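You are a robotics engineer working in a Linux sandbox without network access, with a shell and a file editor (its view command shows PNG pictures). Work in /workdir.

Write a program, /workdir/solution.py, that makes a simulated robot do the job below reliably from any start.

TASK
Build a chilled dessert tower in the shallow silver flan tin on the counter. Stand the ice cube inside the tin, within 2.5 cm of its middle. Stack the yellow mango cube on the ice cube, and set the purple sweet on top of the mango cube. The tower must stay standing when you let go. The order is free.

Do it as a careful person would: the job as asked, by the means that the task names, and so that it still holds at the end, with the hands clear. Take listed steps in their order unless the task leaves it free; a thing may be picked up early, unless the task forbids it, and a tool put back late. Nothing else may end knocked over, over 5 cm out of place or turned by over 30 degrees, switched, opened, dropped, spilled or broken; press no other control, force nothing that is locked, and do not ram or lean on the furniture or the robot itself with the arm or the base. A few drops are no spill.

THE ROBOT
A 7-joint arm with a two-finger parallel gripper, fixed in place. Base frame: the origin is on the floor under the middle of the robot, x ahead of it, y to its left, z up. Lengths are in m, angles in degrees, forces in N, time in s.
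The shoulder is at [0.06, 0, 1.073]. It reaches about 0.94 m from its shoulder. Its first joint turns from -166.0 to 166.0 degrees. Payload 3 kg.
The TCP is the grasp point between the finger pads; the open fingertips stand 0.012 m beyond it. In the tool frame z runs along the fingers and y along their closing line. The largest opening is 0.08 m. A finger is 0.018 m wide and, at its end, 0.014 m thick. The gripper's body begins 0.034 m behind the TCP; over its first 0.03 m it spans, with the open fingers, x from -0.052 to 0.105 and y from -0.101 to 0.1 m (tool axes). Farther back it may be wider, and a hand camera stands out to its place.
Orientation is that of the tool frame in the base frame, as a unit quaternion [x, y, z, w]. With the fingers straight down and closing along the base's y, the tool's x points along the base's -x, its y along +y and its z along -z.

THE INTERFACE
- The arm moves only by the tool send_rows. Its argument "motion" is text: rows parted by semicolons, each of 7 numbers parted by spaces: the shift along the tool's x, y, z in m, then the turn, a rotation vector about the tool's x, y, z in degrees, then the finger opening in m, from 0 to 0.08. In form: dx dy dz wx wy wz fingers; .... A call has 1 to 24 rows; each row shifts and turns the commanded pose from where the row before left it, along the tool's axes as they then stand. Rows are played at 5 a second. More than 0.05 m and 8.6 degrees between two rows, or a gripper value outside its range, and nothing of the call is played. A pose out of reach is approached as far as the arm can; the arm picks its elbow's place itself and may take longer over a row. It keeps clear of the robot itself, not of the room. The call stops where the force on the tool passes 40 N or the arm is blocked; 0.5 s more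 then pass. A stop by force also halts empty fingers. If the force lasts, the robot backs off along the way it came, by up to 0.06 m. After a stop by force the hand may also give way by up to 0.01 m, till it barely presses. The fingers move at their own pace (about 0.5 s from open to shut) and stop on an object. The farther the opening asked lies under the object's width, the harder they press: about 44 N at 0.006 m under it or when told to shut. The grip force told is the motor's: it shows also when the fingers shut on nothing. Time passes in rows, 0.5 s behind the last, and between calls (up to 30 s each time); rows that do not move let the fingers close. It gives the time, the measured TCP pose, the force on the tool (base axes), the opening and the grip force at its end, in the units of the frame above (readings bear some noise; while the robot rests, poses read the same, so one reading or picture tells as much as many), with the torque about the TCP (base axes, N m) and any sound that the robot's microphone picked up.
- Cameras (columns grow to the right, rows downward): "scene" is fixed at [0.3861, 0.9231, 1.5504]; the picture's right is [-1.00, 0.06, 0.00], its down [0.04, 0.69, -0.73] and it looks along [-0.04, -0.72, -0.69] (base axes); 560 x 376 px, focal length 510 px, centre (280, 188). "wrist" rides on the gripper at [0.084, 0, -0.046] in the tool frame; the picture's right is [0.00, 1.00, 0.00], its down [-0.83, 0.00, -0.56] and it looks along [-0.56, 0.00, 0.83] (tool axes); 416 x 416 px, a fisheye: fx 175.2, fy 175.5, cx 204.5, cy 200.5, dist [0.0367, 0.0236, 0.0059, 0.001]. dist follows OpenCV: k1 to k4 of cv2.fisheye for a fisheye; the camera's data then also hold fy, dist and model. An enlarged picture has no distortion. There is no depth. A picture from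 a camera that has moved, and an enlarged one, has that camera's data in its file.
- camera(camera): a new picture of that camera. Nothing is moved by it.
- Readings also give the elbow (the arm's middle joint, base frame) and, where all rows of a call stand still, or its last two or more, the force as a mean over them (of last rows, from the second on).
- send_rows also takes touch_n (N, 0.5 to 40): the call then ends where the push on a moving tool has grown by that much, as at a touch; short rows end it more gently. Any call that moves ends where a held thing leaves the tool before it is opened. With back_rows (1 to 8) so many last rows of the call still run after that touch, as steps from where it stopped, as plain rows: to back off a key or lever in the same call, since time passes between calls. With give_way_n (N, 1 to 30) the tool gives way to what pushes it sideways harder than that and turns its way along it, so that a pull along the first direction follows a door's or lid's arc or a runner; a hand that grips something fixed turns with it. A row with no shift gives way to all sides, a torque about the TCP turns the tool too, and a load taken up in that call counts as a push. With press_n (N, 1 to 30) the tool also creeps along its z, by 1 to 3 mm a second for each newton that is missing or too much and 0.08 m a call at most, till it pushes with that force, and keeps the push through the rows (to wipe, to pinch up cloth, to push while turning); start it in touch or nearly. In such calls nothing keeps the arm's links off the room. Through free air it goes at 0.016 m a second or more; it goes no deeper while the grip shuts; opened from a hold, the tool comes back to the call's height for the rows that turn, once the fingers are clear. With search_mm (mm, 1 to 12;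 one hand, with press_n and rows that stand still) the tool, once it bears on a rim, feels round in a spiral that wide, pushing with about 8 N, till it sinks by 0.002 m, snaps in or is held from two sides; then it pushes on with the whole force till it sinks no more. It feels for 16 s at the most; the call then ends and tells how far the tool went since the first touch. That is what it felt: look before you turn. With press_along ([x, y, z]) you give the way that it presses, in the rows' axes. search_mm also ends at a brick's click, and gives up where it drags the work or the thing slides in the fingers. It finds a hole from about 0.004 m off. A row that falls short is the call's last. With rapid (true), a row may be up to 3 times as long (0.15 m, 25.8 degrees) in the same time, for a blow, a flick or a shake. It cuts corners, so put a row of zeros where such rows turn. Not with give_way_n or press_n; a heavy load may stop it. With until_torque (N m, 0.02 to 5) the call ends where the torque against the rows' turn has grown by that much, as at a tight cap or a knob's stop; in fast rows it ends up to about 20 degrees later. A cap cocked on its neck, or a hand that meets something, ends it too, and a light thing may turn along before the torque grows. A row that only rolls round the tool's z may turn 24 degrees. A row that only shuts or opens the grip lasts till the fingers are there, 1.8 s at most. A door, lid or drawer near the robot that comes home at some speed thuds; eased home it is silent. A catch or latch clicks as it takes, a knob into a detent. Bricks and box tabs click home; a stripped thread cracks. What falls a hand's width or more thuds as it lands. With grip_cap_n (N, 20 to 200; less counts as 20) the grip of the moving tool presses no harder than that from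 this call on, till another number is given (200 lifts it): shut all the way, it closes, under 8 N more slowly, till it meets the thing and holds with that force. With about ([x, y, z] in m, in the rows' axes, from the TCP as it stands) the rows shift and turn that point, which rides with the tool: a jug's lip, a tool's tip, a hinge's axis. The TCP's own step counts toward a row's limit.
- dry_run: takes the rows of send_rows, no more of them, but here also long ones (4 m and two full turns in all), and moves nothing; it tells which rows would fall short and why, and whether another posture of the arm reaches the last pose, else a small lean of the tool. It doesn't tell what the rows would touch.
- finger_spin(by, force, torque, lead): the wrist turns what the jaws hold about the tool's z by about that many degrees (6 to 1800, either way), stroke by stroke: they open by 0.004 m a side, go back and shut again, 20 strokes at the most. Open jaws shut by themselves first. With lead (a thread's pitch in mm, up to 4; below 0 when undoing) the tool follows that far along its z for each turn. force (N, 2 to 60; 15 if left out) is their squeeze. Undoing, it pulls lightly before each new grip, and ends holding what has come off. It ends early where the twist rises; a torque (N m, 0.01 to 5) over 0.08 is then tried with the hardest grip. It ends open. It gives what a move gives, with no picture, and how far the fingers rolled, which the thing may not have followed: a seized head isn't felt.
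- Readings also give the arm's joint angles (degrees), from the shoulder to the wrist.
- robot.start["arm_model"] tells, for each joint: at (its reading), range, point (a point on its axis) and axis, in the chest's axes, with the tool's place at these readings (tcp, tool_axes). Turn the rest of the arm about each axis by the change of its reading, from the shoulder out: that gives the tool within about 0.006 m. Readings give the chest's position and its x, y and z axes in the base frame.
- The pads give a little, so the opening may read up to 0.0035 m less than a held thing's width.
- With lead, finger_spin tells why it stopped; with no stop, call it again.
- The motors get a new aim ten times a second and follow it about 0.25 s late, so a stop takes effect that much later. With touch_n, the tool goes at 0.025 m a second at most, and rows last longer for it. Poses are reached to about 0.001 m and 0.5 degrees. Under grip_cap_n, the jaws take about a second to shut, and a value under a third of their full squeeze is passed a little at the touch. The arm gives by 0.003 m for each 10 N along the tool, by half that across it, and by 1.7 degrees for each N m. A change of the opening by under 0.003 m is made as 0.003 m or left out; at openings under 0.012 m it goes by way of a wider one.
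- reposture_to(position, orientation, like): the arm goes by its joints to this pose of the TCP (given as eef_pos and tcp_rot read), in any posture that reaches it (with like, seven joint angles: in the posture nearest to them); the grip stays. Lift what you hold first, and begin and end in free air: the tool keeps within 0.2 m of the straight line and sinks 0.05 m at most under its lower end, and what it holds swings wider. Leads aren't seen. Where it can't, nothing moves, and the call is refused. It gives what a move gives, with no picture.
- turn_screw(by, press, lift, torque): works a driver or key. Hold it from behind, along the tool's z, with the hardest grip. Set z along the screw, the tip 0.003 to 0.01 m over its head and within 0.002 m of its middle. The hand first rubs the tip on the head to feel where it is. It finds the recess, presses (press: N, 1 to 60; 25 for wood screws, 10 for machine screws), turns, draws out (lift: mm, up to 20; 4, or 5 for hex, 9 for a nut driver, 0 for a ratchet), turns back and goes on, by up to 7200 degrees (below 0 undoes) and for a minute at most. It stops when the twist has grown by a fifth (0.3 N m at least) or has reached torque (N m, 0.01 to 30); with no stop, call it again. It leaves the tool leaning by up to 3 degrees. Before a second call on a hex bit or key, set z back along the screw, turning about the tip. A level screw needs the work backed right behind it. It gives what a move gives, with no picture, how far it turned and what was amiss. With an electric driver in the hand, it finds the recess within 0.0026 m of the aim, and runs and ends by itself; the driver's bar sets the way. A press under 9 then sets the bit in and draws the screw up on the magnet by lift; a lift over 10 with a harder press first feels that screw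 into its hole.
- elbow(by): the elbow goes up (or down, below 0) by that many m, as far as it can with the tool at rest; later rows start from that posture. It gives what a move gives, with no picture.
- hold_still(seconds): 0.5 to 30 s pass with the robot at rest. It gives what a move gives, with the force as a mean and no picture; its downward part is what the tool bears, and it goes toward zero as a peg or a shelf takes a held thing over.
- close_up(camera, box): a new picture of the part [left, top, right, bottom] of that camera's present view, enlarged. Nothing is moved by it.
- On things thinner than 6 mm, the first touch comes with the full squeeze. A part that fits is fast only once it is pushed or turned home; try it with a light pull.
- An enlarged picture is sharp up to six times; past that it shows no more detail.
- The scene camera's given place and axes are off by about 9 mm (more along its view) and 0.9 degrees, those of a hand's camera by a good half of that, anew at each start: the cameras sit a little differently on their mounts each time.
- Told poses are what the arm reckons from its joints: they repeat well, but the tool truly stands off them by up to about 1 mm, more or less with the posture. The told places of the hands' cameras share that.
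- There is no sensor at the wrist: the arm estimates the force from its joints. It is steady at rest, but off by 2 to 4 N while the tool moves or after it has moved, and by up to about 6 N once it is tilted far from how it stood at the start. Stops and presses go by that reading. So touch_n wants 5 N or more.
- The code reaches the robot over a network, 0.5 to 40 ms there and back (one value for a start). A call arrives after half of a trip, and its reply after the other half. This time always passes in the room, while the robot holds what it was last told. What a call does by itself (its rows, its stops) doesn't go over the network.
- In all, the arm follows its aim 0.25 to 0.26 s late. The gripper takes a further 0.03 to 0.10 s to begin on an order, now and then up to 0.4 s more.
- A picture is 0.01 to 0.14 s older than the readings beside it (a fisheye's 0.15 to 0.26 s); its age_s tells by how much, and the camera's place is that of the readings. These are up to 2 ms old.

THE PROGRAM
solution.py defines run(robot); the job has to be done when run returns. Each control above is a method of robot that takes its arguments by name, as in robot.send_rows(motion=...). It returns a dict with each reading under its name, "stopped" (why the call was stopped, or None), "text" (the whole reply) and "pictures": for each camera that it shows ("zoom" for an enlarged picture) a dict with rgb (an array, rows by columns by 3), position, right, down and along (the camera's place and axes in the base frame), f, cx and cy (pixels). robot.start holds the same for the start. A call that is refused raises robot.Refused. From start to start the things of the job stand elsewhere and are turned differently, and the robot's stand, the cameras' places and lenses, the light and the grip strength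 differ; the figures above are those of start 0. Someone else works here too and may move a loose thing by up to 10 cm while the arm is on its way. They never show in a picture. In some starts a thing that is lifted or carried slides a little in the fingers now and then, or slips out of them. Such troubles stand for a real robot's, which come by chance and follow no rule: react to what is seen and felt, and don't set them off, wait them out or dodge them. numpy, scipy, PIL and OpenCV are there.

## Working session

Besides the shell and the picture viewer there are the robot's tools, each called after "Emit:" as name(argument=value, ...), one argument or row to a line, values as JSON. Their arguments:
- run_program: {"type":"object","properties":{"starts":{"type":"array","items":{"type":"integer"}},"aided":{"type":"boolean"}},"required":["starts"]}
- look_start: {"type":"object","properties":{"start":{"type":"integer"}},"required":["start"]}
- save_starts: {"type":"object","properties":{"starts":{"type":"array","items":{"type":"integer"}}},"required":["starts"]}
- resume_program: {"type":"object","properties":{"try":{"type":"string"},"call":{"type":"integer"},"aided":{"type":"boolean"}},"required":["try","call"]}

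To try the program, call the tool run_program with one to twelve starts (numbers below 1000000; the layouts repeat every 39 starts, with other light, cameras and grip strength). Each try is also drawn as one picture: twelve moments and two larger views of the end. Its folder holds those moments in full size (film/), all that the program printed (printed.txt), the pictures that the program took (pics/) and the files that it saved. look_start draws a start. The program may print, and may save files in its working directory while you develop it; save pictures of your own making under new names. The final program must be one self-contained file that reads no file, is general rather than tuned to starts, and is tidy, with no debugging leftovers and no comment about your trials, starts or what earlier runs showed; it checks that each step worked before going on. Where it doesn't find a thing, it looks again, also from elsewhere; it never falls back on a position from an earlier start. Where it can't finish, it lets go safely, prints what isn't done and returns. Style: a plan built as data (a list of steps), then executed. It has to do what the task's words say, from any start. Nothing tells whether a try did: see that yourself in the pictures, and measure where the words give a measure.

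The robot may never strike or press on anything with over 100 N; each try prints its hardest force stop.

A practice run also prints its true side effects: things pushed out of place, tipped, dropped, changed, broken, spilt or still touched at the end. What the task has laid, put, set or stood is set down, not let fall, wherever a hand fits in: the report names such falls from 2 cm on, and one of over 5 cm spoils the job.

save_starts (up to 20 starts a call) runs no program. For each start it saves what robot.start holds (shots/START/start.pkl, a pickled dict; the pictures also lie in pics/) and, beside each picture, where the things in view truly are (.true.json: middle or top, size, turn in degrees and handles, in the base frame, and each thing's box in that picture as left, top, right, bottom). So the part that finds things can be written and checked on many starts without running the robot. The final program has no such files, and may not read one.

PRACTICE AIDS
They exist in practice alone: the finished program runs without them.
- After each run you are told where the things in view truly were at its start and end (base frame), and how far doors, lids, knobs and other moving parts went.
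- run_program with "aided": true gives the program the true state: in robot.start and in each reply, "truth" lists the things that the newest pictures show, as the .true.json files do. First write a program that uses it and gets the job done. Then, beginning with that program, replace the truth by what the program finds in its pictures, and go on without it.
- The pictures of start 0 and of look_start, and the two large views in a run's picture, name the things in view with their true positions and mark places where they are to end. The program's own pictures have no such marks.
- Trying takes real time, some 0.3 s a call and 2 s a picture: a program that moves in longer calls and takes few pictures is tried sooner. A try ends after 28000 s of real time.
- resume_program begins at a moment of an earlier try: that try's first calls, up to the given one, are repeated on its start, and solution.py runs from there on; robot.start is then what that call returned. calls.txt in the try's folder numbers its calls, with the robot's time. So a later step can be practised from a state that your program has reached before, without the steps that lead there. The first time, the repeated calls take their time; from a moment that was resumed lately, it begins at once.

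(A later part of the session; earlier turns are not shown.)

```bash
cd /workdir; ls; ls dev; wc -l dev/p*.py; cat dev/build.sh; cat dev/p4_job.py
```

```text
dev
pics
runs
shots
solution.py
start0
a.png
aid_main.py
aim.py
b.png
build.sh
calls.py
esc.py
esc2.py
inj.sh
layouts.pkl
lib.py
mast.py
mounts0.pkl
mounts1.pkl
ov.py
ov0.png
ov1.png
ov2.png
ov3.png
ow.png
p1_motion.py
p1_motion_old.py
p2_vision.py
p2_vision_old.py
p3_eyes.py
p3_eyes_old.py
p4_job.py
p4_job_old.py
p8_inject.py
p9_debug.py
pick.py
sc0.pkl
sc1.pkl
sheet.py
sol_dbg.py
st.py
t1.py
t2.py
t3.py
t4.py
t5.py
t5s.py
t6.py
t7.py
t8.py
t9.py
t_plan.py
t_views.py
truth.py
   424 dev/p1_motion.py
   329 dev/p1_motion_old.py
   233 dev/p2_vision.py
   172 dev/p2_vision_old.py
   226 dev/p3_eyes.py
   197 dev/p3_eyes_old.py
   359 dev/p4_job.py
   266 dev/p4_job_old.py
    39 dev/p8_inject.py
    46 dev/p9_debug.py
    13 dev/pick.py
  2304 total
cd /workdir; cat dev/p1_motion.py dev/p2_vision.py dev/p3_eyes.py dev/p4_job.py "$@" > solution.py; python -c "import solution"; rm -rf __pycache__; wc -l solution.py


# ------------------------------------------------------------------ doing the job

VIEWS = ((-260, 1.12), (-180, 1.14), (-90, 1.09))
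PEERING_HEIGHT = 1.06
HOVER, STAND_OFF, HEADROOM = 0.07, 0.045, 0.013
TOLERANCES = {"ice": 0.020, "mango": 0.006, "sweet": 0.006}
ATTEMPTS = 8


class Cook:
    """Carries out the steps of the plan; each raises Trouble if its check fails."""

    def __init__(self, robot):
        self.arm = Arm(robot)
        self.eyes = Eyes(robot)
        self.things = self.eyes.things
        self.homes = {}
        self.grasp = None

    def get_ready(self):
        """Face the counter in a plain posture, going round the robot's mast if that bars the way."""
        for detour in ((), ROUND_THE_MAST):
            with suppress(self.arm.robot.Refused):
                for joints in (*detour, READY):
                    self.arm.take_posture(joints)
                return
        print("The arm keeps its posture.")

    def spots(self, seen):
        """Places to look at: amid the things, at each missing one, all along the counter, then at any new lead."""
        def around(name, leads):
            return ((leads[name], view) for view in VIEWS if name in leads and name not in seen)

        eyes = self.eyes
        hints = {**eyes.hints([name for name in NEEDED if name not in self.things]), **eyes.centres()}
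        for view in VIEWS:
            points = list({**hints, **eyes.centres(seen)}.values())
            if points:
                yield (np.min(points, axis=0) + np.max(points, axis=0)) / 2, view
        for name in NEEDED:
            if name not in seen:
                yield from around(name, {**eyes.centres(), **hints, **eyes.hints([name])})
        yield from product([SHOULDER + 0.55 * direction(angle) for angle in (55, 85, 25)], VIEWS)
        for name in NEEDED:
            yield from around(name, eyes.centres())

    def survey(self):
        """Find everything from two sides at least, which also shows how the hand camera really sits."""
        eyes, seen = self.eyes, set()
        for number, (spot, (turn, height)) in enumerate(self.spots(seen), 1):
            outward = max(0.42 - apart(spot, SHOULDER), 0) * direction(bearing(spot))
            with suppress(OutOfReach):
                self.arm.travel(Pose(spot + outward, bearing(spot) + turn).at_height(height))
            found = eyes.look([name for name in NAMES if not (eyes.calibrated and name in seen)])
            seen.update(filter(eyes.confirmed, found))
            seen.update(name for name in ("mango", "ice") if eyes.covered(name, by=seen))
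            repeats = sum(len(track) - 1 for track in eyes.tracks)
            eyes.calibrated |= number >= len(VIEWS) and repeats >= 4
            if eyes.calibrated and seen >= set(NEEDED):
                return
        for name in set(NEEDED) - seen:
            eyes.forget(name)

    def in_tin(self, name):
        return name in self.things and self.things["tin"].spans(self.things[name].centre, 0.01)

    def strays(self):
        """The handled things that are missing, or lie in the tin without being part of a sound tower."""
        return [name for name in self.homes if "tin" in self.things
                and (name not in self.things or self.in_tin(name) and not self.sound(name))]

    def clear_tin(self):
        """Lay back on the counter what lies astray in the tin, after whatever bars the way to it."""
        if not self.strays():
            return
        for _ in range(8):
            self.peer()
            strays = [name for name in self.strays() if name in self.things]
            if not strays:
                break
            grasp = max(self.ways_out(), key=lambda way: min(way.room, 0.003) + 0.001 * (way.thing.name in strays))
            if grasp.room > 0.001:
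                self.lay_back(grasp)
            else:
                self.drag(grasp.thing)
            if not self.strays():
                break
        self.survey()

    def peer(self):
        """Look into the tin from four sides, and make out what lies open in it."""
        eyes, middle, pictures = self.eyes, self.things["tin"].centre, []
        for heading in bearing(middle) + np.array([-260, -180, -90, 0]):
            with suppress(OutOfReach):
                self.arm.travel(Pose(middle - STAND_OFF * direction(heading), heading).at_height(PEERING_HEIGHT))
            wide = eyes.wide()
            eyes.locate(wide, "tin")
            pictures.append(eyes.close_up(wide, middle, 0.08))
        for name in reversed(self.homes):
            if name not in self.things or self.in_tin(name) and not eyes.covered(name):
                eyes.make_out(Views(pictures), name)

    def pad(self, name):
        """A stand-in support, level with the counter, where the thing was first picked up."""
        return self.homes[name].on(COUNTER - self.homes[name].size[2])

    def ways_out(self):
        """A grasp for each thing that lies open in the tin and within reach."""
        ways = []
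        for name in self.homes:
            if self.in_tin(name) and not self.eyes.covered(name):
                with suppress(OutOfReach):
                    ways.append(choose_grasp(self.things[name], self.pad(name), self.eyes.others(name),
                                             self.arm.pose.heading))
        if not ways:
            raise Hopeless("what lies in the tin is out of reach")
        return ways

    def lay_back(self, grasp):
        self.arm.opening = grasp.opening
        self.arm.travel(grasp.pose.at_height(TRAVEL_HEIGHT - 0.02))
        self.take(grasp, slack=0.01)
        place = self.place_on(self.pad(grasp.thing.name))
        self.grasp = replace(self.grasp, thing=self.grasp.held_at(place), pose=place)
        self.withdraw()

    def drag(self, thing):
        """Slide a wedged thing onto the tin's long axis with the shut fingertips, away from what else is in it."""
        arm, tin, others = self.arm, self.things["tin"], self.eyes.others(thing.name)
        rest = [other.centre for other in others if other is not tin and self.in_tin(other.name)]
        goal = max((tin.centre + shift * direction(tin.yaw) for shift in (0.0, -0.012, 0.012)),
                   key=lambda spot: sum(apart(spot, centre) for centre in rest))
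        way = (goal - thing.centre) * [1, 1, 0]
        poses = [Pose(thing.centre + 0.004 * unit(way), heading, lean).at_height(tcp_height(thing.top, lean)).unwound()
                 for heading, lean in product(range(0, 360, 15), LEANS)]
        pose = min(poses, key=lambda pose: strain(pose) + strain(pose.shifted(way)) + pose.lean / 8
                   + crowding(clearance(pose, 0.0, others)))
        arm.opening = 0.0
        arm.travel(pose.at_height(TRAVEL_HEIGHT - 0.02))
        lowest = pose.at_height(tcp_height(tin.seat + min(thing.size) - 0.005, pose.lean))
        if arm.feel(lowest, 0.002) and arm.point[2] < pose.point[2] + 0.012:
            pressed = arm.pose.shifted(-0.0007 * UP)
            arm.follow(path(arm.pose, [pressed, pressed.shifted(way)], 0.002), touch_n=12)
        self.withdraw()

    def stands(self, name, support):
        """Whether the thing is known to stand well on its support."""
        if name not in self.things or support not in self.things:
            return False
        thing, base = self.things[name], self.things[support]
        slack = 0.004 if self.eyes.covered(name) else 0.0
        return base.bears(thing) and apart(thing.centre, base.centre) < TOLERANCES[name] + slack

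    def sound(self, name):
        """Whether the tower stands well from the tin up to this thing."""
        return name == "tin" or self.stands(name, SUPPORTS[name]) and self.sound(SUPPORTS[name])

    def check(self, name):
        """See that the tower stands well up to this thing."""
        if not self.eyes.look([name]):
            self.eyes.lose(self.things[name])
        if not self.sound(name):
            self.eyes.tumbled.update(SUPPORTS)
            raise Trouble(f"the {name} does not stand well on the {SUPPORTS[name]}")

    def stack(self, name, support):
        """Take the thing, set it on the support and see that it stands there."""
        if self.stands(name, support):
            return
        for needed in (name, support):
            if needed not in self.things:
                raise Hopeless(f"the {needed} is nowhere to be seen")
        if self.eyes.covered(name):
            raise Hopeless(f"something lies on the {name}")
        grasp = self.approach(name, support)
        self.homes.setdefault(name, grasp.thing)
        self.take(grasp)
        self.set_down(self.bring(support))
        self.check(name)

    def approach(self, name, support):
        """Come down to just over the thing, looking on the way until it lies as expected; return the grasp."""
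        arm = self.arm
        for _ in range(5):
            grasp = choose_grasp(self.things[name], self.things[support], self.eyes.others(name), arm.pose.heading)
            arm.opening = FULL_OPENING
            arm.travel(grasp.pose.shifted(HOVER * UP))
            if self.still_fits(grasp):
                grasp = grasp.following(self.things[name])
                arm.opening = grasp.opening
                arm.move(grasp.pose.at_height(tcp_height(grasp.thing.top + 0.01, grasp.pose.lean)))
                if self.still_fits(grasp):
                    return grasp.following(self.things[name])
                arm.move(arm.pose.shifted(0.04 * UP))
        raise Trouble(f"the {name} does not keep still")

    def still_fits(self, grasp):
        """Look at the thing and its neighbours; tell whether they are as they were when the grasp was chosen."""
        name, before = grasp.thing.name, {**self.things, grasp.thing.name: grasp.thing}
        if not self.eyes.look([name], also=[other for other in NAMES if other != name]):
            raise Trouble(f"the {name} is no longer in view")
        thing = self.things[name]
        turn = wrap(thing.yaw - grasp.thing.yaw, 90 if thing.size[0] == thing.size[1] else 180)
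        return (thing.size == grasp.thing.size and abs(turn) < 8
                and all(np.linalg.norm(self.things[key].centre - old.centre) < 0.005 for key, old in before.items()))

    def take(self, grasp, slack=0.006):
        """Feel down around the thing, dodging what the fingers land on, and grip it."""
        arm, thing = self.arm, grasp.thing
        ahead, narrow = direction(grasp.pose.heading), grasp.width + 0.005
        for shift, opening in ((0.0, grasp.opening), (0.0, narrow), (0.005, narrow), (-0.005, narrow)):
            goal = grasp.pose.shifted(shift * ahead)
            if opening != arm.opening:
                arm.grip(opening)
            arm.move(goal.at_height(arm.point[2]), step=0.005)
            if not arm.feel(goal, 0.003):
                break
            stuck = arm.pose
            arm.move(stuck.shifted(0.003 * UP))
        else:
            if stuck.point[2] > tcp_height(thing.top - 0.004, stuck.lean):
                self.eyes.tumbled.add(thing.name)
                raise Trouble(f"the fingers do not get down around the {thing.name}")
            arm.move(stuck.shifted(0.0005 * UP))
        arm.grip(0.0)
        self.grasp = replace(grasp, pose=arm.pose, width=max(grasp.width, arm.width))
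        self.eyes.forget(thing.name)
        if abs(arm.width + 0.0015 - grasp.width) > slack:
            self.eyes.tumbled.add(thing.name)
            raise Trouble(f"the grip on the {thing.name} has the wrong width")

    def holding(self):
        return self.grasp is not None and self.arm.width > 0.008

    def carry(self, goal):
        """Take the held thing to over the goal, no higher than it takes to clear what is in the way."""
        arm, rise = self.arm, self.grasp.rise
        low = max(COUNTER + TIN_HEIGHT + HEADROOM + rise, self.grasp.pose.point[2] + HEADROOM)

        def cleared(pose):
            tops = [thing.top + HEADROOM + rise - max(apart(pose.point, thing.centre) - 0.08, 0) / 2
                    for thing in self.things.values()]
            return pose.at_height(max(pose.point[2], *tops))

        start = arm.pose.at_height(low)
        across = [cleared(pose) for pose in path(start, [goal.at_height(low)], 0.02)]
        arm.go(path(arm.pose, [cleared(start)], 0.012) + across)
        self.check_hold()

    def check_hold(self):
        if not self.holding():
            raise Trouble(f"the {self.grasp.thing.name} slipped out")

    def place_on(self, support):
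        pose = cheapest(places(self.grasp, support, list(self.things.values()), self.arm.pose.heading))[1]
        if pose is None:
            raise Trouble(f"the place for the {self.grasp.thing.name} is out of reach with this grasp")
        return pose

    def bring(self, support):
        """Carry the thing to just short of the support and measure that; return the pose that sets it down."""
        also = [] if support == "tin" else ["tin"]
        for _ in range(4):
            expected = self.things[support]
            place = self.place_on(expected)
            self.carry(place.shifted(-STAND_OFF * direction(place.heading)))
            if not self.eyes.look([support], also):
                self.arm.move(place.shifted(0.13 * UP))
                self.eyes.look(["tin"] if also else [])
                if not self.eyes.look([support]):
                    raise Trouble(f"the {support} is no longer in view")
            elif np.linalg.norm(self.things[support].centre - expected.centre) < 0.012:
                if not self.sound(support):
                    raise Trouble(f"the {support} has left its place")
                return self.place_on(self.things[support])
        raise Trouble(f"the {support} does not keep still")

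    def set_down(self, place):
        """Lower the held thing until it touches, then let go and rise."""
        self.carry(place)
        if self.arm.point[2] > place.point[2] + HEADROOM + 0.002 and self.arm.feel(place.shifted(HEADROOM * UP), 0.004):
            raise Trouble(f"something is in the way of the {self.grasp.thing.name}")
        touched = self.arm.feel(place.shifted(-0.009 * UP), 0.001)
        self.check_hold()
        if not touched:
            raise Trouble(f"nothing bears the {self.grasp.thing.name}")
        self.release(place.point[2])

    def release(self, height):
        """Open the fingers a little and draw them straight up; `height` is the TCP's as the thing should rest."""
        arm, grasp, self.grasp = self.arm, self.grasp, None
        self.eyes.assume(grasp.held_at(arm.pose.at_height(height)))
        arm.grip(grasp.width + RELEASE_GAP)
        arm.move(arm.pose.shifted(HOVER * UP), step=0.01)
        arm.grip(FULL_OPENING)

    def inspect(self):
        """Draw the hand clear, and see that the whole tower still stands."""
        self.arm.move(self.arm.pose.shifted(0.05 * UP))
        self.arm.robot.hold_still(seconds=2)
        self.eyes.look(["tin"])
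        self.check("sweet")

    def withdraw(self):
        """After trouble: put back what is held, and raise the open hand."""
        arm, grasp = self.arm, self.grasp
        if self.holding():
            with suppress(Trouble):
                if apart(arm.point, grasp.pose.point) > 0.003:
                    self.carry(grasp.pose)
            if arm.point[2] > grasp.pose.point[2] + 0.001:
                arm.feel(arm.pose.at_height(grasp.pose.point[2] - 0.003), 0.002)
                arm.follow([arm.pose.shifted(0.001 * UP)])
        if self.holding():
            self.release(grasp.pose.point[2])
        elif grasp:
            self.grasp = None
            self.eyes.lose(grasp.held_at(arm.pose))
        arm.move(arm.pose.at_height(max(arm.point[2], TRAVEL_HEIGHT + 0.08)), step=0.012)
        arm.grip(FULL_OPENING)


@dataclass(frozen=True)
class Step:
    action: str
    things: tuple = ()


PLAN = [
    Step("get_ready"),
    Step("survey"),
    Step("clear_tin"),
    Step("stack", ("ice", "tin")),
    Step("stack", ("mango", "ice")),
    Step("stack", ("sweet", "mango")),
    Step("inspect"),
]
SUPPORTS = dict(step.things for step in PLAN if step.action == "stack")


def run(robot):
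    cook = Cook(robot)
    for _ in range(ATTEMPTS):
        try:
            for step in PLAN:
                getattr(cook, step.action)(*step.things)
            print("Done: the tower stands in the tin.")
            return
        except (Trouble, robot.Refused) as trouble:
            print(f"Trouble: {trouble}.")
            with suppress(Trouble, robot.Refused):
                cook.withdraw()
            if isinstance(trouble, Hopeless):
                break
    undone = [f"setting the {name} on the {support}" for name, support in SUPPORTS.items()
              if not cook.stands(name, support)]
    print("Not done:", "; ".join(undone) or "the last check of the tower")
```

```bash
cd /workdir; cat dev/p1_motion.py
```

```text
"""Build a tower of ice cube, mango cube and sweet in the flan tin."""
from contextlib import suppress
from dataclasses import dataclass, replace
from functools import cache
from itertools import permutations, product

import cv2
import numpy as np
from scipy.optimize import least_squares
from scipy.spatial.transform import Rotation

# The room and the things (m, degrees).
COUNTER, HOB = 0.900, 0.908
TIN_RIM = np.array([0.0604, 0.0416])
TIN_MOUTH = np.array([0.0576, 0.0386])
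TIN_FLOOR = np.array([0.0474, 0.0326])
TIN_HEIGHT, TIN_BASE = 0.036, 0.004
SIZES = {
    "tin": (0.122, 0.080, 0.036),
    "ice": (0.030, 0.030, 0.026),
    "mango": (0.028, 0.024, 0.020),
    "sweet": (0.034, 0.020, 0.013),
    "lime": (0.030, 0.030, 0.026),
}
SWEET_LENGTH = 0.052

# The arm and the hand.
SHOULDER = np.array([0.06, 0.0, 1.073])
UPPER_ARM, FOREARM, FOREARM_BEND = 0.3266, 0.3928, np.radians(12.1)
WRIST_OFFSET, WRIST_TO_TCP = 0.088, 0.207
MAX_STRETCH = 0.7165
ROLL_RANGE = (-203.0, 110.0)
FINGERTIP, FINGER_HALF_WIDTH, FULL_OPENING = 0.012, 0.009, 0.08
TRAVEL_HEIGHT = 1.0
MAX_ROWS = 24
UP = np.array([0.0, 0.0, 1.0])
# Joint angles: a plain posture facing the counter, and a way to it from behind the robot's mast.
READY = (50, -20, 0, 120, 0, 80, 80)
ROUND_THE_MAST = ((70, -45, 70, 95, 30, 100, 90), (110, -65, 20, 70, 0, 110, 45), (40, -60, 0, 70, 0, 110, 45))


class Trouble(Exception):
    """A step did not work out as planned."""


class OutOfReach(Trouble):
    """The arm could not get to a pose."""


class Hopeless(Trouble):
    """Trying again would not help."""


def unit(v):
    return v / np.maximum(np.linalg.norm(v, axis=-1, keepdims=True), 1e-9)


def direction(angle):
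    return np.array([np.cos(np.radians(angle)), np.sin(np.radians(angle)), 0.0])


def bearing(point):
    return np.degrees(np.arctan2(point[1] - SHOULDER[1], point[0] - SHOULDER[0]))


def wrap(angle, period=360.0):
    return (angle + period / 2) % period - period / 2


def apart(first, second):
    """The level distance between two points."""
    return float(np.linalg.norm((first - second)[:2]))


def turned(yaw):
    return np.column_stack([direction(yaw), direction(yaw + 90), UP])


# ------------------------------------------------------------------ the arm

@dataclass(frozen=True)
class Pose:
    """A tool pose with a level closing line.

    The camera's side of the hand faces `heading`; `lean` raises that side and
    swings the fingers toward it, which lengthens the arm's reach.
    """
    point: np.ndarray
    heading: float
    lean: float = 0.0

    @property
    def axes(self):
        ahead = direction(self.heading)
        c, s = np.cos(np.radians(self.lean)), np.sin(np.radians(self.lean))
        return np.column_stack([c * ahead + s * UP, direction(self.heading - 90), s * ahead - c * UP])

    def shifted(self, by):
        return replace(self, point=self.point + by)

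    def at_height(self, z):
        return self.shifted((z - self.point[2]) * UP)

    def wrist(self):
        """The shoulder-to-wrist distance and the last joint's angle, elbow up."""
        x, y, z = self.axes.T
        flange = self.point - WRIST_TO_TCP * z - SHOULDER
        forearm = unit(flange)
        for _ in range(3):
            offset = unit(forearm - (forearm @ z) * z)
            wrist = flange - WRIST_OFFSET * offset
            span = np.linalg.norm(wrist)
            cosine = (span ** 2 + FOREARM ** 2 - UPPER_ARM ** 2) / (2 * span * FOREARM)
            slope = np.arcsin(wrist[2] / span) - np.arccos(min(cosine, 1.0)) - FOREARM_BEND
            forearm = unit(wrist * [1, 1, 0]) * np.cos(slope) + UP * np.sin(slope)
        roll = np.degrees(np.arctan2(offset @ y, -offset @ x))
        return span, wrap(roll + 45) - 45

    def drawn_in(self):
        """This pose, pulled toward the shoulder as far as the reach demands."""
        pose = self
        for _ in range(3):
            pose = pose.shifted(-max(pose.wrist()[0] - MAX_STRETCH, 0) * direction(bearing(pose.point)))
        return pose

    def unwound(self):
        """This pose with the heading that the last joint gets to within its range."""
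        middle = bearing(self.point) - 135
        return replace(self, heading=middle + wrap(self.heading - middle))


def path(start, goals, step):
    """Poses along straight lines from the start through the goals, a row apart."""
    poses = [start]
    for goal in goals:
        start, goal = poses[-1], goal.unwound()
        turn = np.hypot(goal.heading - start.heading, goal.lean - start.lean)
        count = int(np.ceil(max(np.linalg.norm(goal.point - start.point) / step, turn / 7.0, 0.1)))
        poses += [Pose(start.point + s * (goal.point - start.point),
                       start.heading + s * (goal.heading - start.heading),
                       start.lean + s * (goal.lean - start.lean)).drawn_in()
                  for s in np.arange(1, count + 1) / count]
    return poses[1:]


class Arm:
    """Moves the tool along straight lines and keeps the newest readings."""

    def __init__(self, robot):
        self.robot = robot
        self.reading = robot.start
        self.aim = self.point, self.axes
        self.opening = FULL_OPENING

    @property
    def point(self):
        return np.array(self.reading["eef_pos"])

    @property
    def axes(self):
        return Rotation.from_quat(self.reading["tcp_rot"]).as_matrix()

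    @property
    def pose(self):
        x, y, _ = self.axes.T
        return Pose(self.point, np.degrees(np.arctan2(y[1], y[0])) + 90, np.degrees(np.arcsin(x[2]))).unwound()

    @property
    def width(self):
        return self.reading["gripper_width"]

    def follow(self, poses, **options):
        """Play one row for each pose; return why the arm was stopped early, or None."""
        for first in range(0, len(poses), MAX_ROWS):
            (point, axes), rows = self.aim, []
            for pose in poses[first:first + MAX_ROWS]:
                turn = Rotation.from_matrix(axes.T @ pose.axes).as_rotvec(degrees=True)
                rows.append([*(axes.T @ (pose.point - point)), *turn, self.opening])
                point, axes = pose.point, pose.axes
            motion = ";".join(" ".join(f"{value:.5f}" for value in row) for row in rows)
            self.reading = self.robot.send_rows(motion=motion, **options)
            self.aim = self.point, self.axes
            if self.reading["stopped"]:
                return self.reading["stopped"]
            if "out of reach" in self.reading["text"]:
                raise OutOfReach("a pose is out of reach")
            self.aim = point, axes
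        return None

    def go(self, poses):
        """Pass the poses in free air and come to rest exactly at the last one."""
        for _ in range(2):
            stopped = self.follow(poses + poses[-1:])
            if stopped:
                raise Trouble(f"a move was stopped ({stopped})")
            self.aim = self.point, self.axes
            error = np.linalg.norm(self.point - poses[-1].point)
            if error < 0.0008:
                return
            poses = path(self.pose, poses[-1:], 0.01)
        if error > 0.004:
            raise OutOfReach("the arm fell short of a pose")

    def move(self, *goals, step=0.025):
        self.go(path(self.pose, goals, step))

    def travel(self, goal):
        """Go to the goal with an empty hand, well above everything on the counter."""
        here = self.pose
        self.move(here.at_height(max(TRAVEL_HEIGHT, here.point[2])),
                  goal.at_height(max(TRAVEL_HEIGHT, goal.point[2])), goal)

    def feel(self, goal, step):
        """Go down slowly toward the goal; tell whether something was touched, and leave it unpressed."""
        if self.follow(path(self.pose, [goal], step), touch_n=6):
            return True
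        touched = self.point[2] > goal.point[2] + 0.002
        if touched:
            self.follow([self.pose])
        return touched

    def grip(self, opening):
        self.opening = opening
        self.reading = self.robot.send_rows(motion=";".join([f"0 0 0 0 0 0 {opening:.4f}"] * 2))

    def take_posture(self, joints):
        model = self.robot.start["arm_model"]
        point, turn = np.array(model["tcp"]), Rotation.from_matrix(np.column_stack(model["tool_axes"]))
        for pivot, axis, angle in list(zip(model["point"], model["axis"], np.subtract(joints, model["at"])))[::-1]:
            joint = Rotation.from_rotvec(np.multiply(axis, angle), degrees=True)
            point, turn = pivot + joint.apply(point - pivot), joint * turn
        self.reading = self.robot.reposture_to(position=(point + SHOULDER[2] * UP).tolist(),
                                               orientation=turn.as_quat().tolist(), like=list(joints))
        self.aim = self.point, self.axes
        if self.reading["stopped"]:
            raise Trouble(f"a change of posture was stopped ({self.reading['stopped']})")


# ------------------------------------------------------------------ the things

@dataclass(frozen=True)
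class Thing:
    """A thing that rests on one of its faces; `size` is along its own level axes and up."""
    name: str
    centre: np.ndarray
    yaw: float
    size: tuple
    score: float = 0.0

    @property
    def foot(self):
        return self.centre[2] - self.size[2] / 2

    @property
    def top(self):
        return self.centre[2] + self.size[2] / 2

    @property
    def seat(self):
        """The height at which something put on or in this thing rests."""
        return self.foot + TIN_BASE if self.name == "tin" else self.top

    def on(self, level):
        return replace(self, centre=self.centre + (level - self.foot) * UP)

    def spans(self, point, margin=0.0):
        """Whether the point lies over this thing's top, or over the tin's mouth."""
        local = ((point - self.centre) @ turned(self.yaw))[:2]
        if self.name == "tin":
            return np.linalg.norm(local / (TIN_MOUTH + margin)) < 1
        return bool((np.abs(local) < np.array(self.size[:2]) / 2 + margin).all())

    def bears(self, other):
        return abs(other.foot - self.seat) < 0.005 and self.spans(other.centre)

    def distance(self, points, within=False):
        """How far each point lies from this thing (below 0: in it), or from the wall when `within` the tin."""
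        local = (points - self.centre) @ turned(self.yaw)
        above = points[:, 2] - self.top
        if self.name == "tin" and within:
            rise = np.clip((points[:, 2:] - self.seat) / (TIN_HEIGHT - TIN_BASE), 0, 1)
            aside = -ellipse_distance(local[:, :2], TIN_FLOOR + rise * (TIN_MOUTH - TIN_FLOOR))
        elif self.name == "tin":
            aside = ellipse_distance(local[:, :2], TIN_RIM)
        else:
            half = np.array([SWEET_LENGTH if self.name == "sweet" else self.size[0], self.size[1]]) / 2
            beyond = np.abs(local[:, :2]) - half
            aside = np.linalg.norm(np.maximum(beyond, 0), axis=1) + np.minimum(beyond.max(axis=1), 0)
        return np.where((aside > 0) & (above > 0), np.hypot(aside, above), np.maximum(aside, above))


def ellipse_distance(points, half):
    radius = np.maximum(np.linalg.norm(points / half, axis=-1), 1e-6)
    return (radius - 1) * radius / np.maximum(np.linalg.norm(points / half ** 2, axis=-1), 1e-6)


# ------------------------------------------------------------------ choosing a grasp

@cache
def hand_points(opening):
    """Points on the fingers and on the underside of the hand, in the tool frame."""
    fingers = [(x, side * (opening / 2 + part * thickness), z)
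               for z, thickness in ((0.012, 0.014), (0.004, 0.015), (-0.004, 0.017), (-0.012, 0.021),
                                    (-0.020, 0.025), (-0.028, 0.027))
               for x in (-0.01, 0.0, 0.01) for side in (-1, 1) for part in (0.0, 0.5, 1.0)]
    body = product(np.linspace(-0.052, 0.105, 24), np.linspace(-0.1, 0.1, 15), [-0.034])
    return np.array(fingers), np.array(list(body))


def clearance(pose, opening, obstacles):
    fingers, body = (pose.point + points @ pose.axes.T for points in hand_points(opening))
    gaps = [min(thing.distance(fingers, thing.spans(pose.point)).min(), thing.distance(body).min())
            for thing in obstacles]
    return min(gaps + [body[:, 2].min() - COUNTER - 0.004])


def crowding(gap):
    """The cost of passing this close to something."""
    return (max(0.008 - gap, 0) / 0.002) ** 2


@dataclass(frozen=True)
class Grasp:
    """A hold on a resting thing: the tool's pose, the thing's width, the opening to come with and its clearance."""
    thing: Thing
    pose: Pose
    width: float
    opening: float
    room: float

    @property
    def rise(self):
        """The TCP's height over the thing's foot."""
        return self.pose.point[2] - self.thing.foot

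    @property
    def lead(self):
        """How far the thing's centre lies from the TCP toward the camera's side."""
        return (self.thing.centre - self.pose.point) @ direction(self.pose.heading)

    def following(self, thing):
        """The same hold on the thing at a slightly different place."""
        point = self.pose.point + thing.centre - self.thing.centre
        heading = self.pose.heading + wrap(thing.yaw - self.pose.heading, 90)
        return replace(self, thing=thing, pose=replace(self.pose, point=point, heading=heading))

    def held_at(self, pose):
        """The thing as it is held with the tool at this pose."""
        centre = pose.point + self.lead * direction(pose.heading)
        yaw = self.thing.yaw + pose.heading - self.pose.heading
        return replace(self.thing, centre=centre, yaw=yaw).on(pose.point[2] - self.rise)


LEANS = (0, 8, 14, 19, 23, 27, 30, 33, 36, 39)
TIP_HEIGHTS = {"ice": (0.009, 0.014), "mango": (0.004, 0.008), "sweet": (0.002,)}
# Ways to fit the fingers in: spare opening, shift off the thing's middle, and cost.
SQUEEZES = ((0.012, 0.0, 0), (0.007, 0.0, 1.5), (0.006, 0.004, 6), (0.006, -0.004, 6),
            (0.005, 0.008, 10), (0.005, -0.008, 10))
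RELEASE_GAP = 0.007


def tcp_height(tip, lean):
    """The TCP's height when the fingers' lowest corner is at `tip`."""
    return tip + FINGERTIP * np.cos(np.radians(lean)) + FINGER_HALF_WIDTH * np.sin(np.radians(lean))


def strain(pose):
    """The cost of working this near the limits of the arm; infinite beyond them."""
    span, roll = pose.wrist()
    spare_roll = min(roll - ROLL_RANGE[0], ROLL_RANGE[1] - roll)
    spare_span = MAX_STRETCH - max(span, pose.at_height(TRAVEL_HEIGHT - 0.02).wrist()[0] - 0.002)
    if spare_roll < 0 or spare_span < 0:
        return np.inf
    return max(0.005 - spare_span, 0) / 0.001 + max(10 - spare_roll, 0) / 10


def cheapest(options):
    return min(options, key=lambda option: option[0], default=(np.inf, None))


def grasps(thing, obstacles, lean, tip, heading_now):
    """Ways to take the thing by two opposite faces, each with its cost."""
    point = np.array([*thing.centre[:2], tcp_height(thing.foot + tip, lean)])
    for quarter in range(0, 4, 2 if thing.name == "sweet" else 1):
        pose = Pose(point, thing.yaw + 90 * quarter, lean).unwound()
        effort, width = strain(pose) + abs(pose.heading - heading_now) / 200, thing.size[1 - quarter % 2]
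        if np.isfinite(effort):
            for gap, shift, cost in SQUEEZES:
                shifted = pose.shifted(shift * direction(pose.heading))
                room = clearance(shifted, width + gap, obstacles)
                yield cost + effort + crowding(room), Grasp(thing, shifted, width, width + gap, room)
                if crowding(room) < 1:
                    break


def places(grasp, support, others, heading_now):
    """Tool poses that set the held thing on the support, each with its cost."""
    obstacles = [other for other in others if other.name == "tin" or other.name != support.name]
    shifts = (0.0, 0.004, 0.008) if support.name == "tin" else (0.0,)
    for turn, shift in product(range(0, 360, 10), shifts):
        heading = support.yaw + turn
        point = support.centre - shift * direction(bearing(support.centre)) - grasp.lead * direction(heading)
        pose = Pose(point, heading, grasp.pose.lean).at_height(support.seat + grasp.rise).unwound()
        cost = strain(pose) + shift / 0.003 + abs(wrap(turn, 90)) / 20 + abs(pose.heading - heading_now) / 200
        if np.isfinite(cost):
            yield cost + crowding(clearance(pose, grasp.width + RELEASE_GAP, obstacles)), pose


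def choose_grasp(thing, support, others, heading_now):
    """The least cramped and least leaning hold with which the thing can be taken and set on the support."""
    obstacles = [other for other in others if other.name == "tin" or not other.bears(thing)]
    least, best = np.inf, None
    for lean, (rank, tip) in product(LEANS, enumerate(TIP_HEIGHTS[thing.name])):
        base = lean / 8 + 2 * rank
        if base >= least:
            continue
        cost, grasp = cheapest(grasps(thing, obstacles, lean, tip, heading_now))
        if base + cost < least:
            cost += base + cheapest(places(grasp, support, others, grasp.pose.heading))[0]
            if cost < least:
                least, best = cost, grasp
    if best is None:
        raise OutOfReach(f"the {thing.name}, or the place for it, is out of reach")
    return best
```

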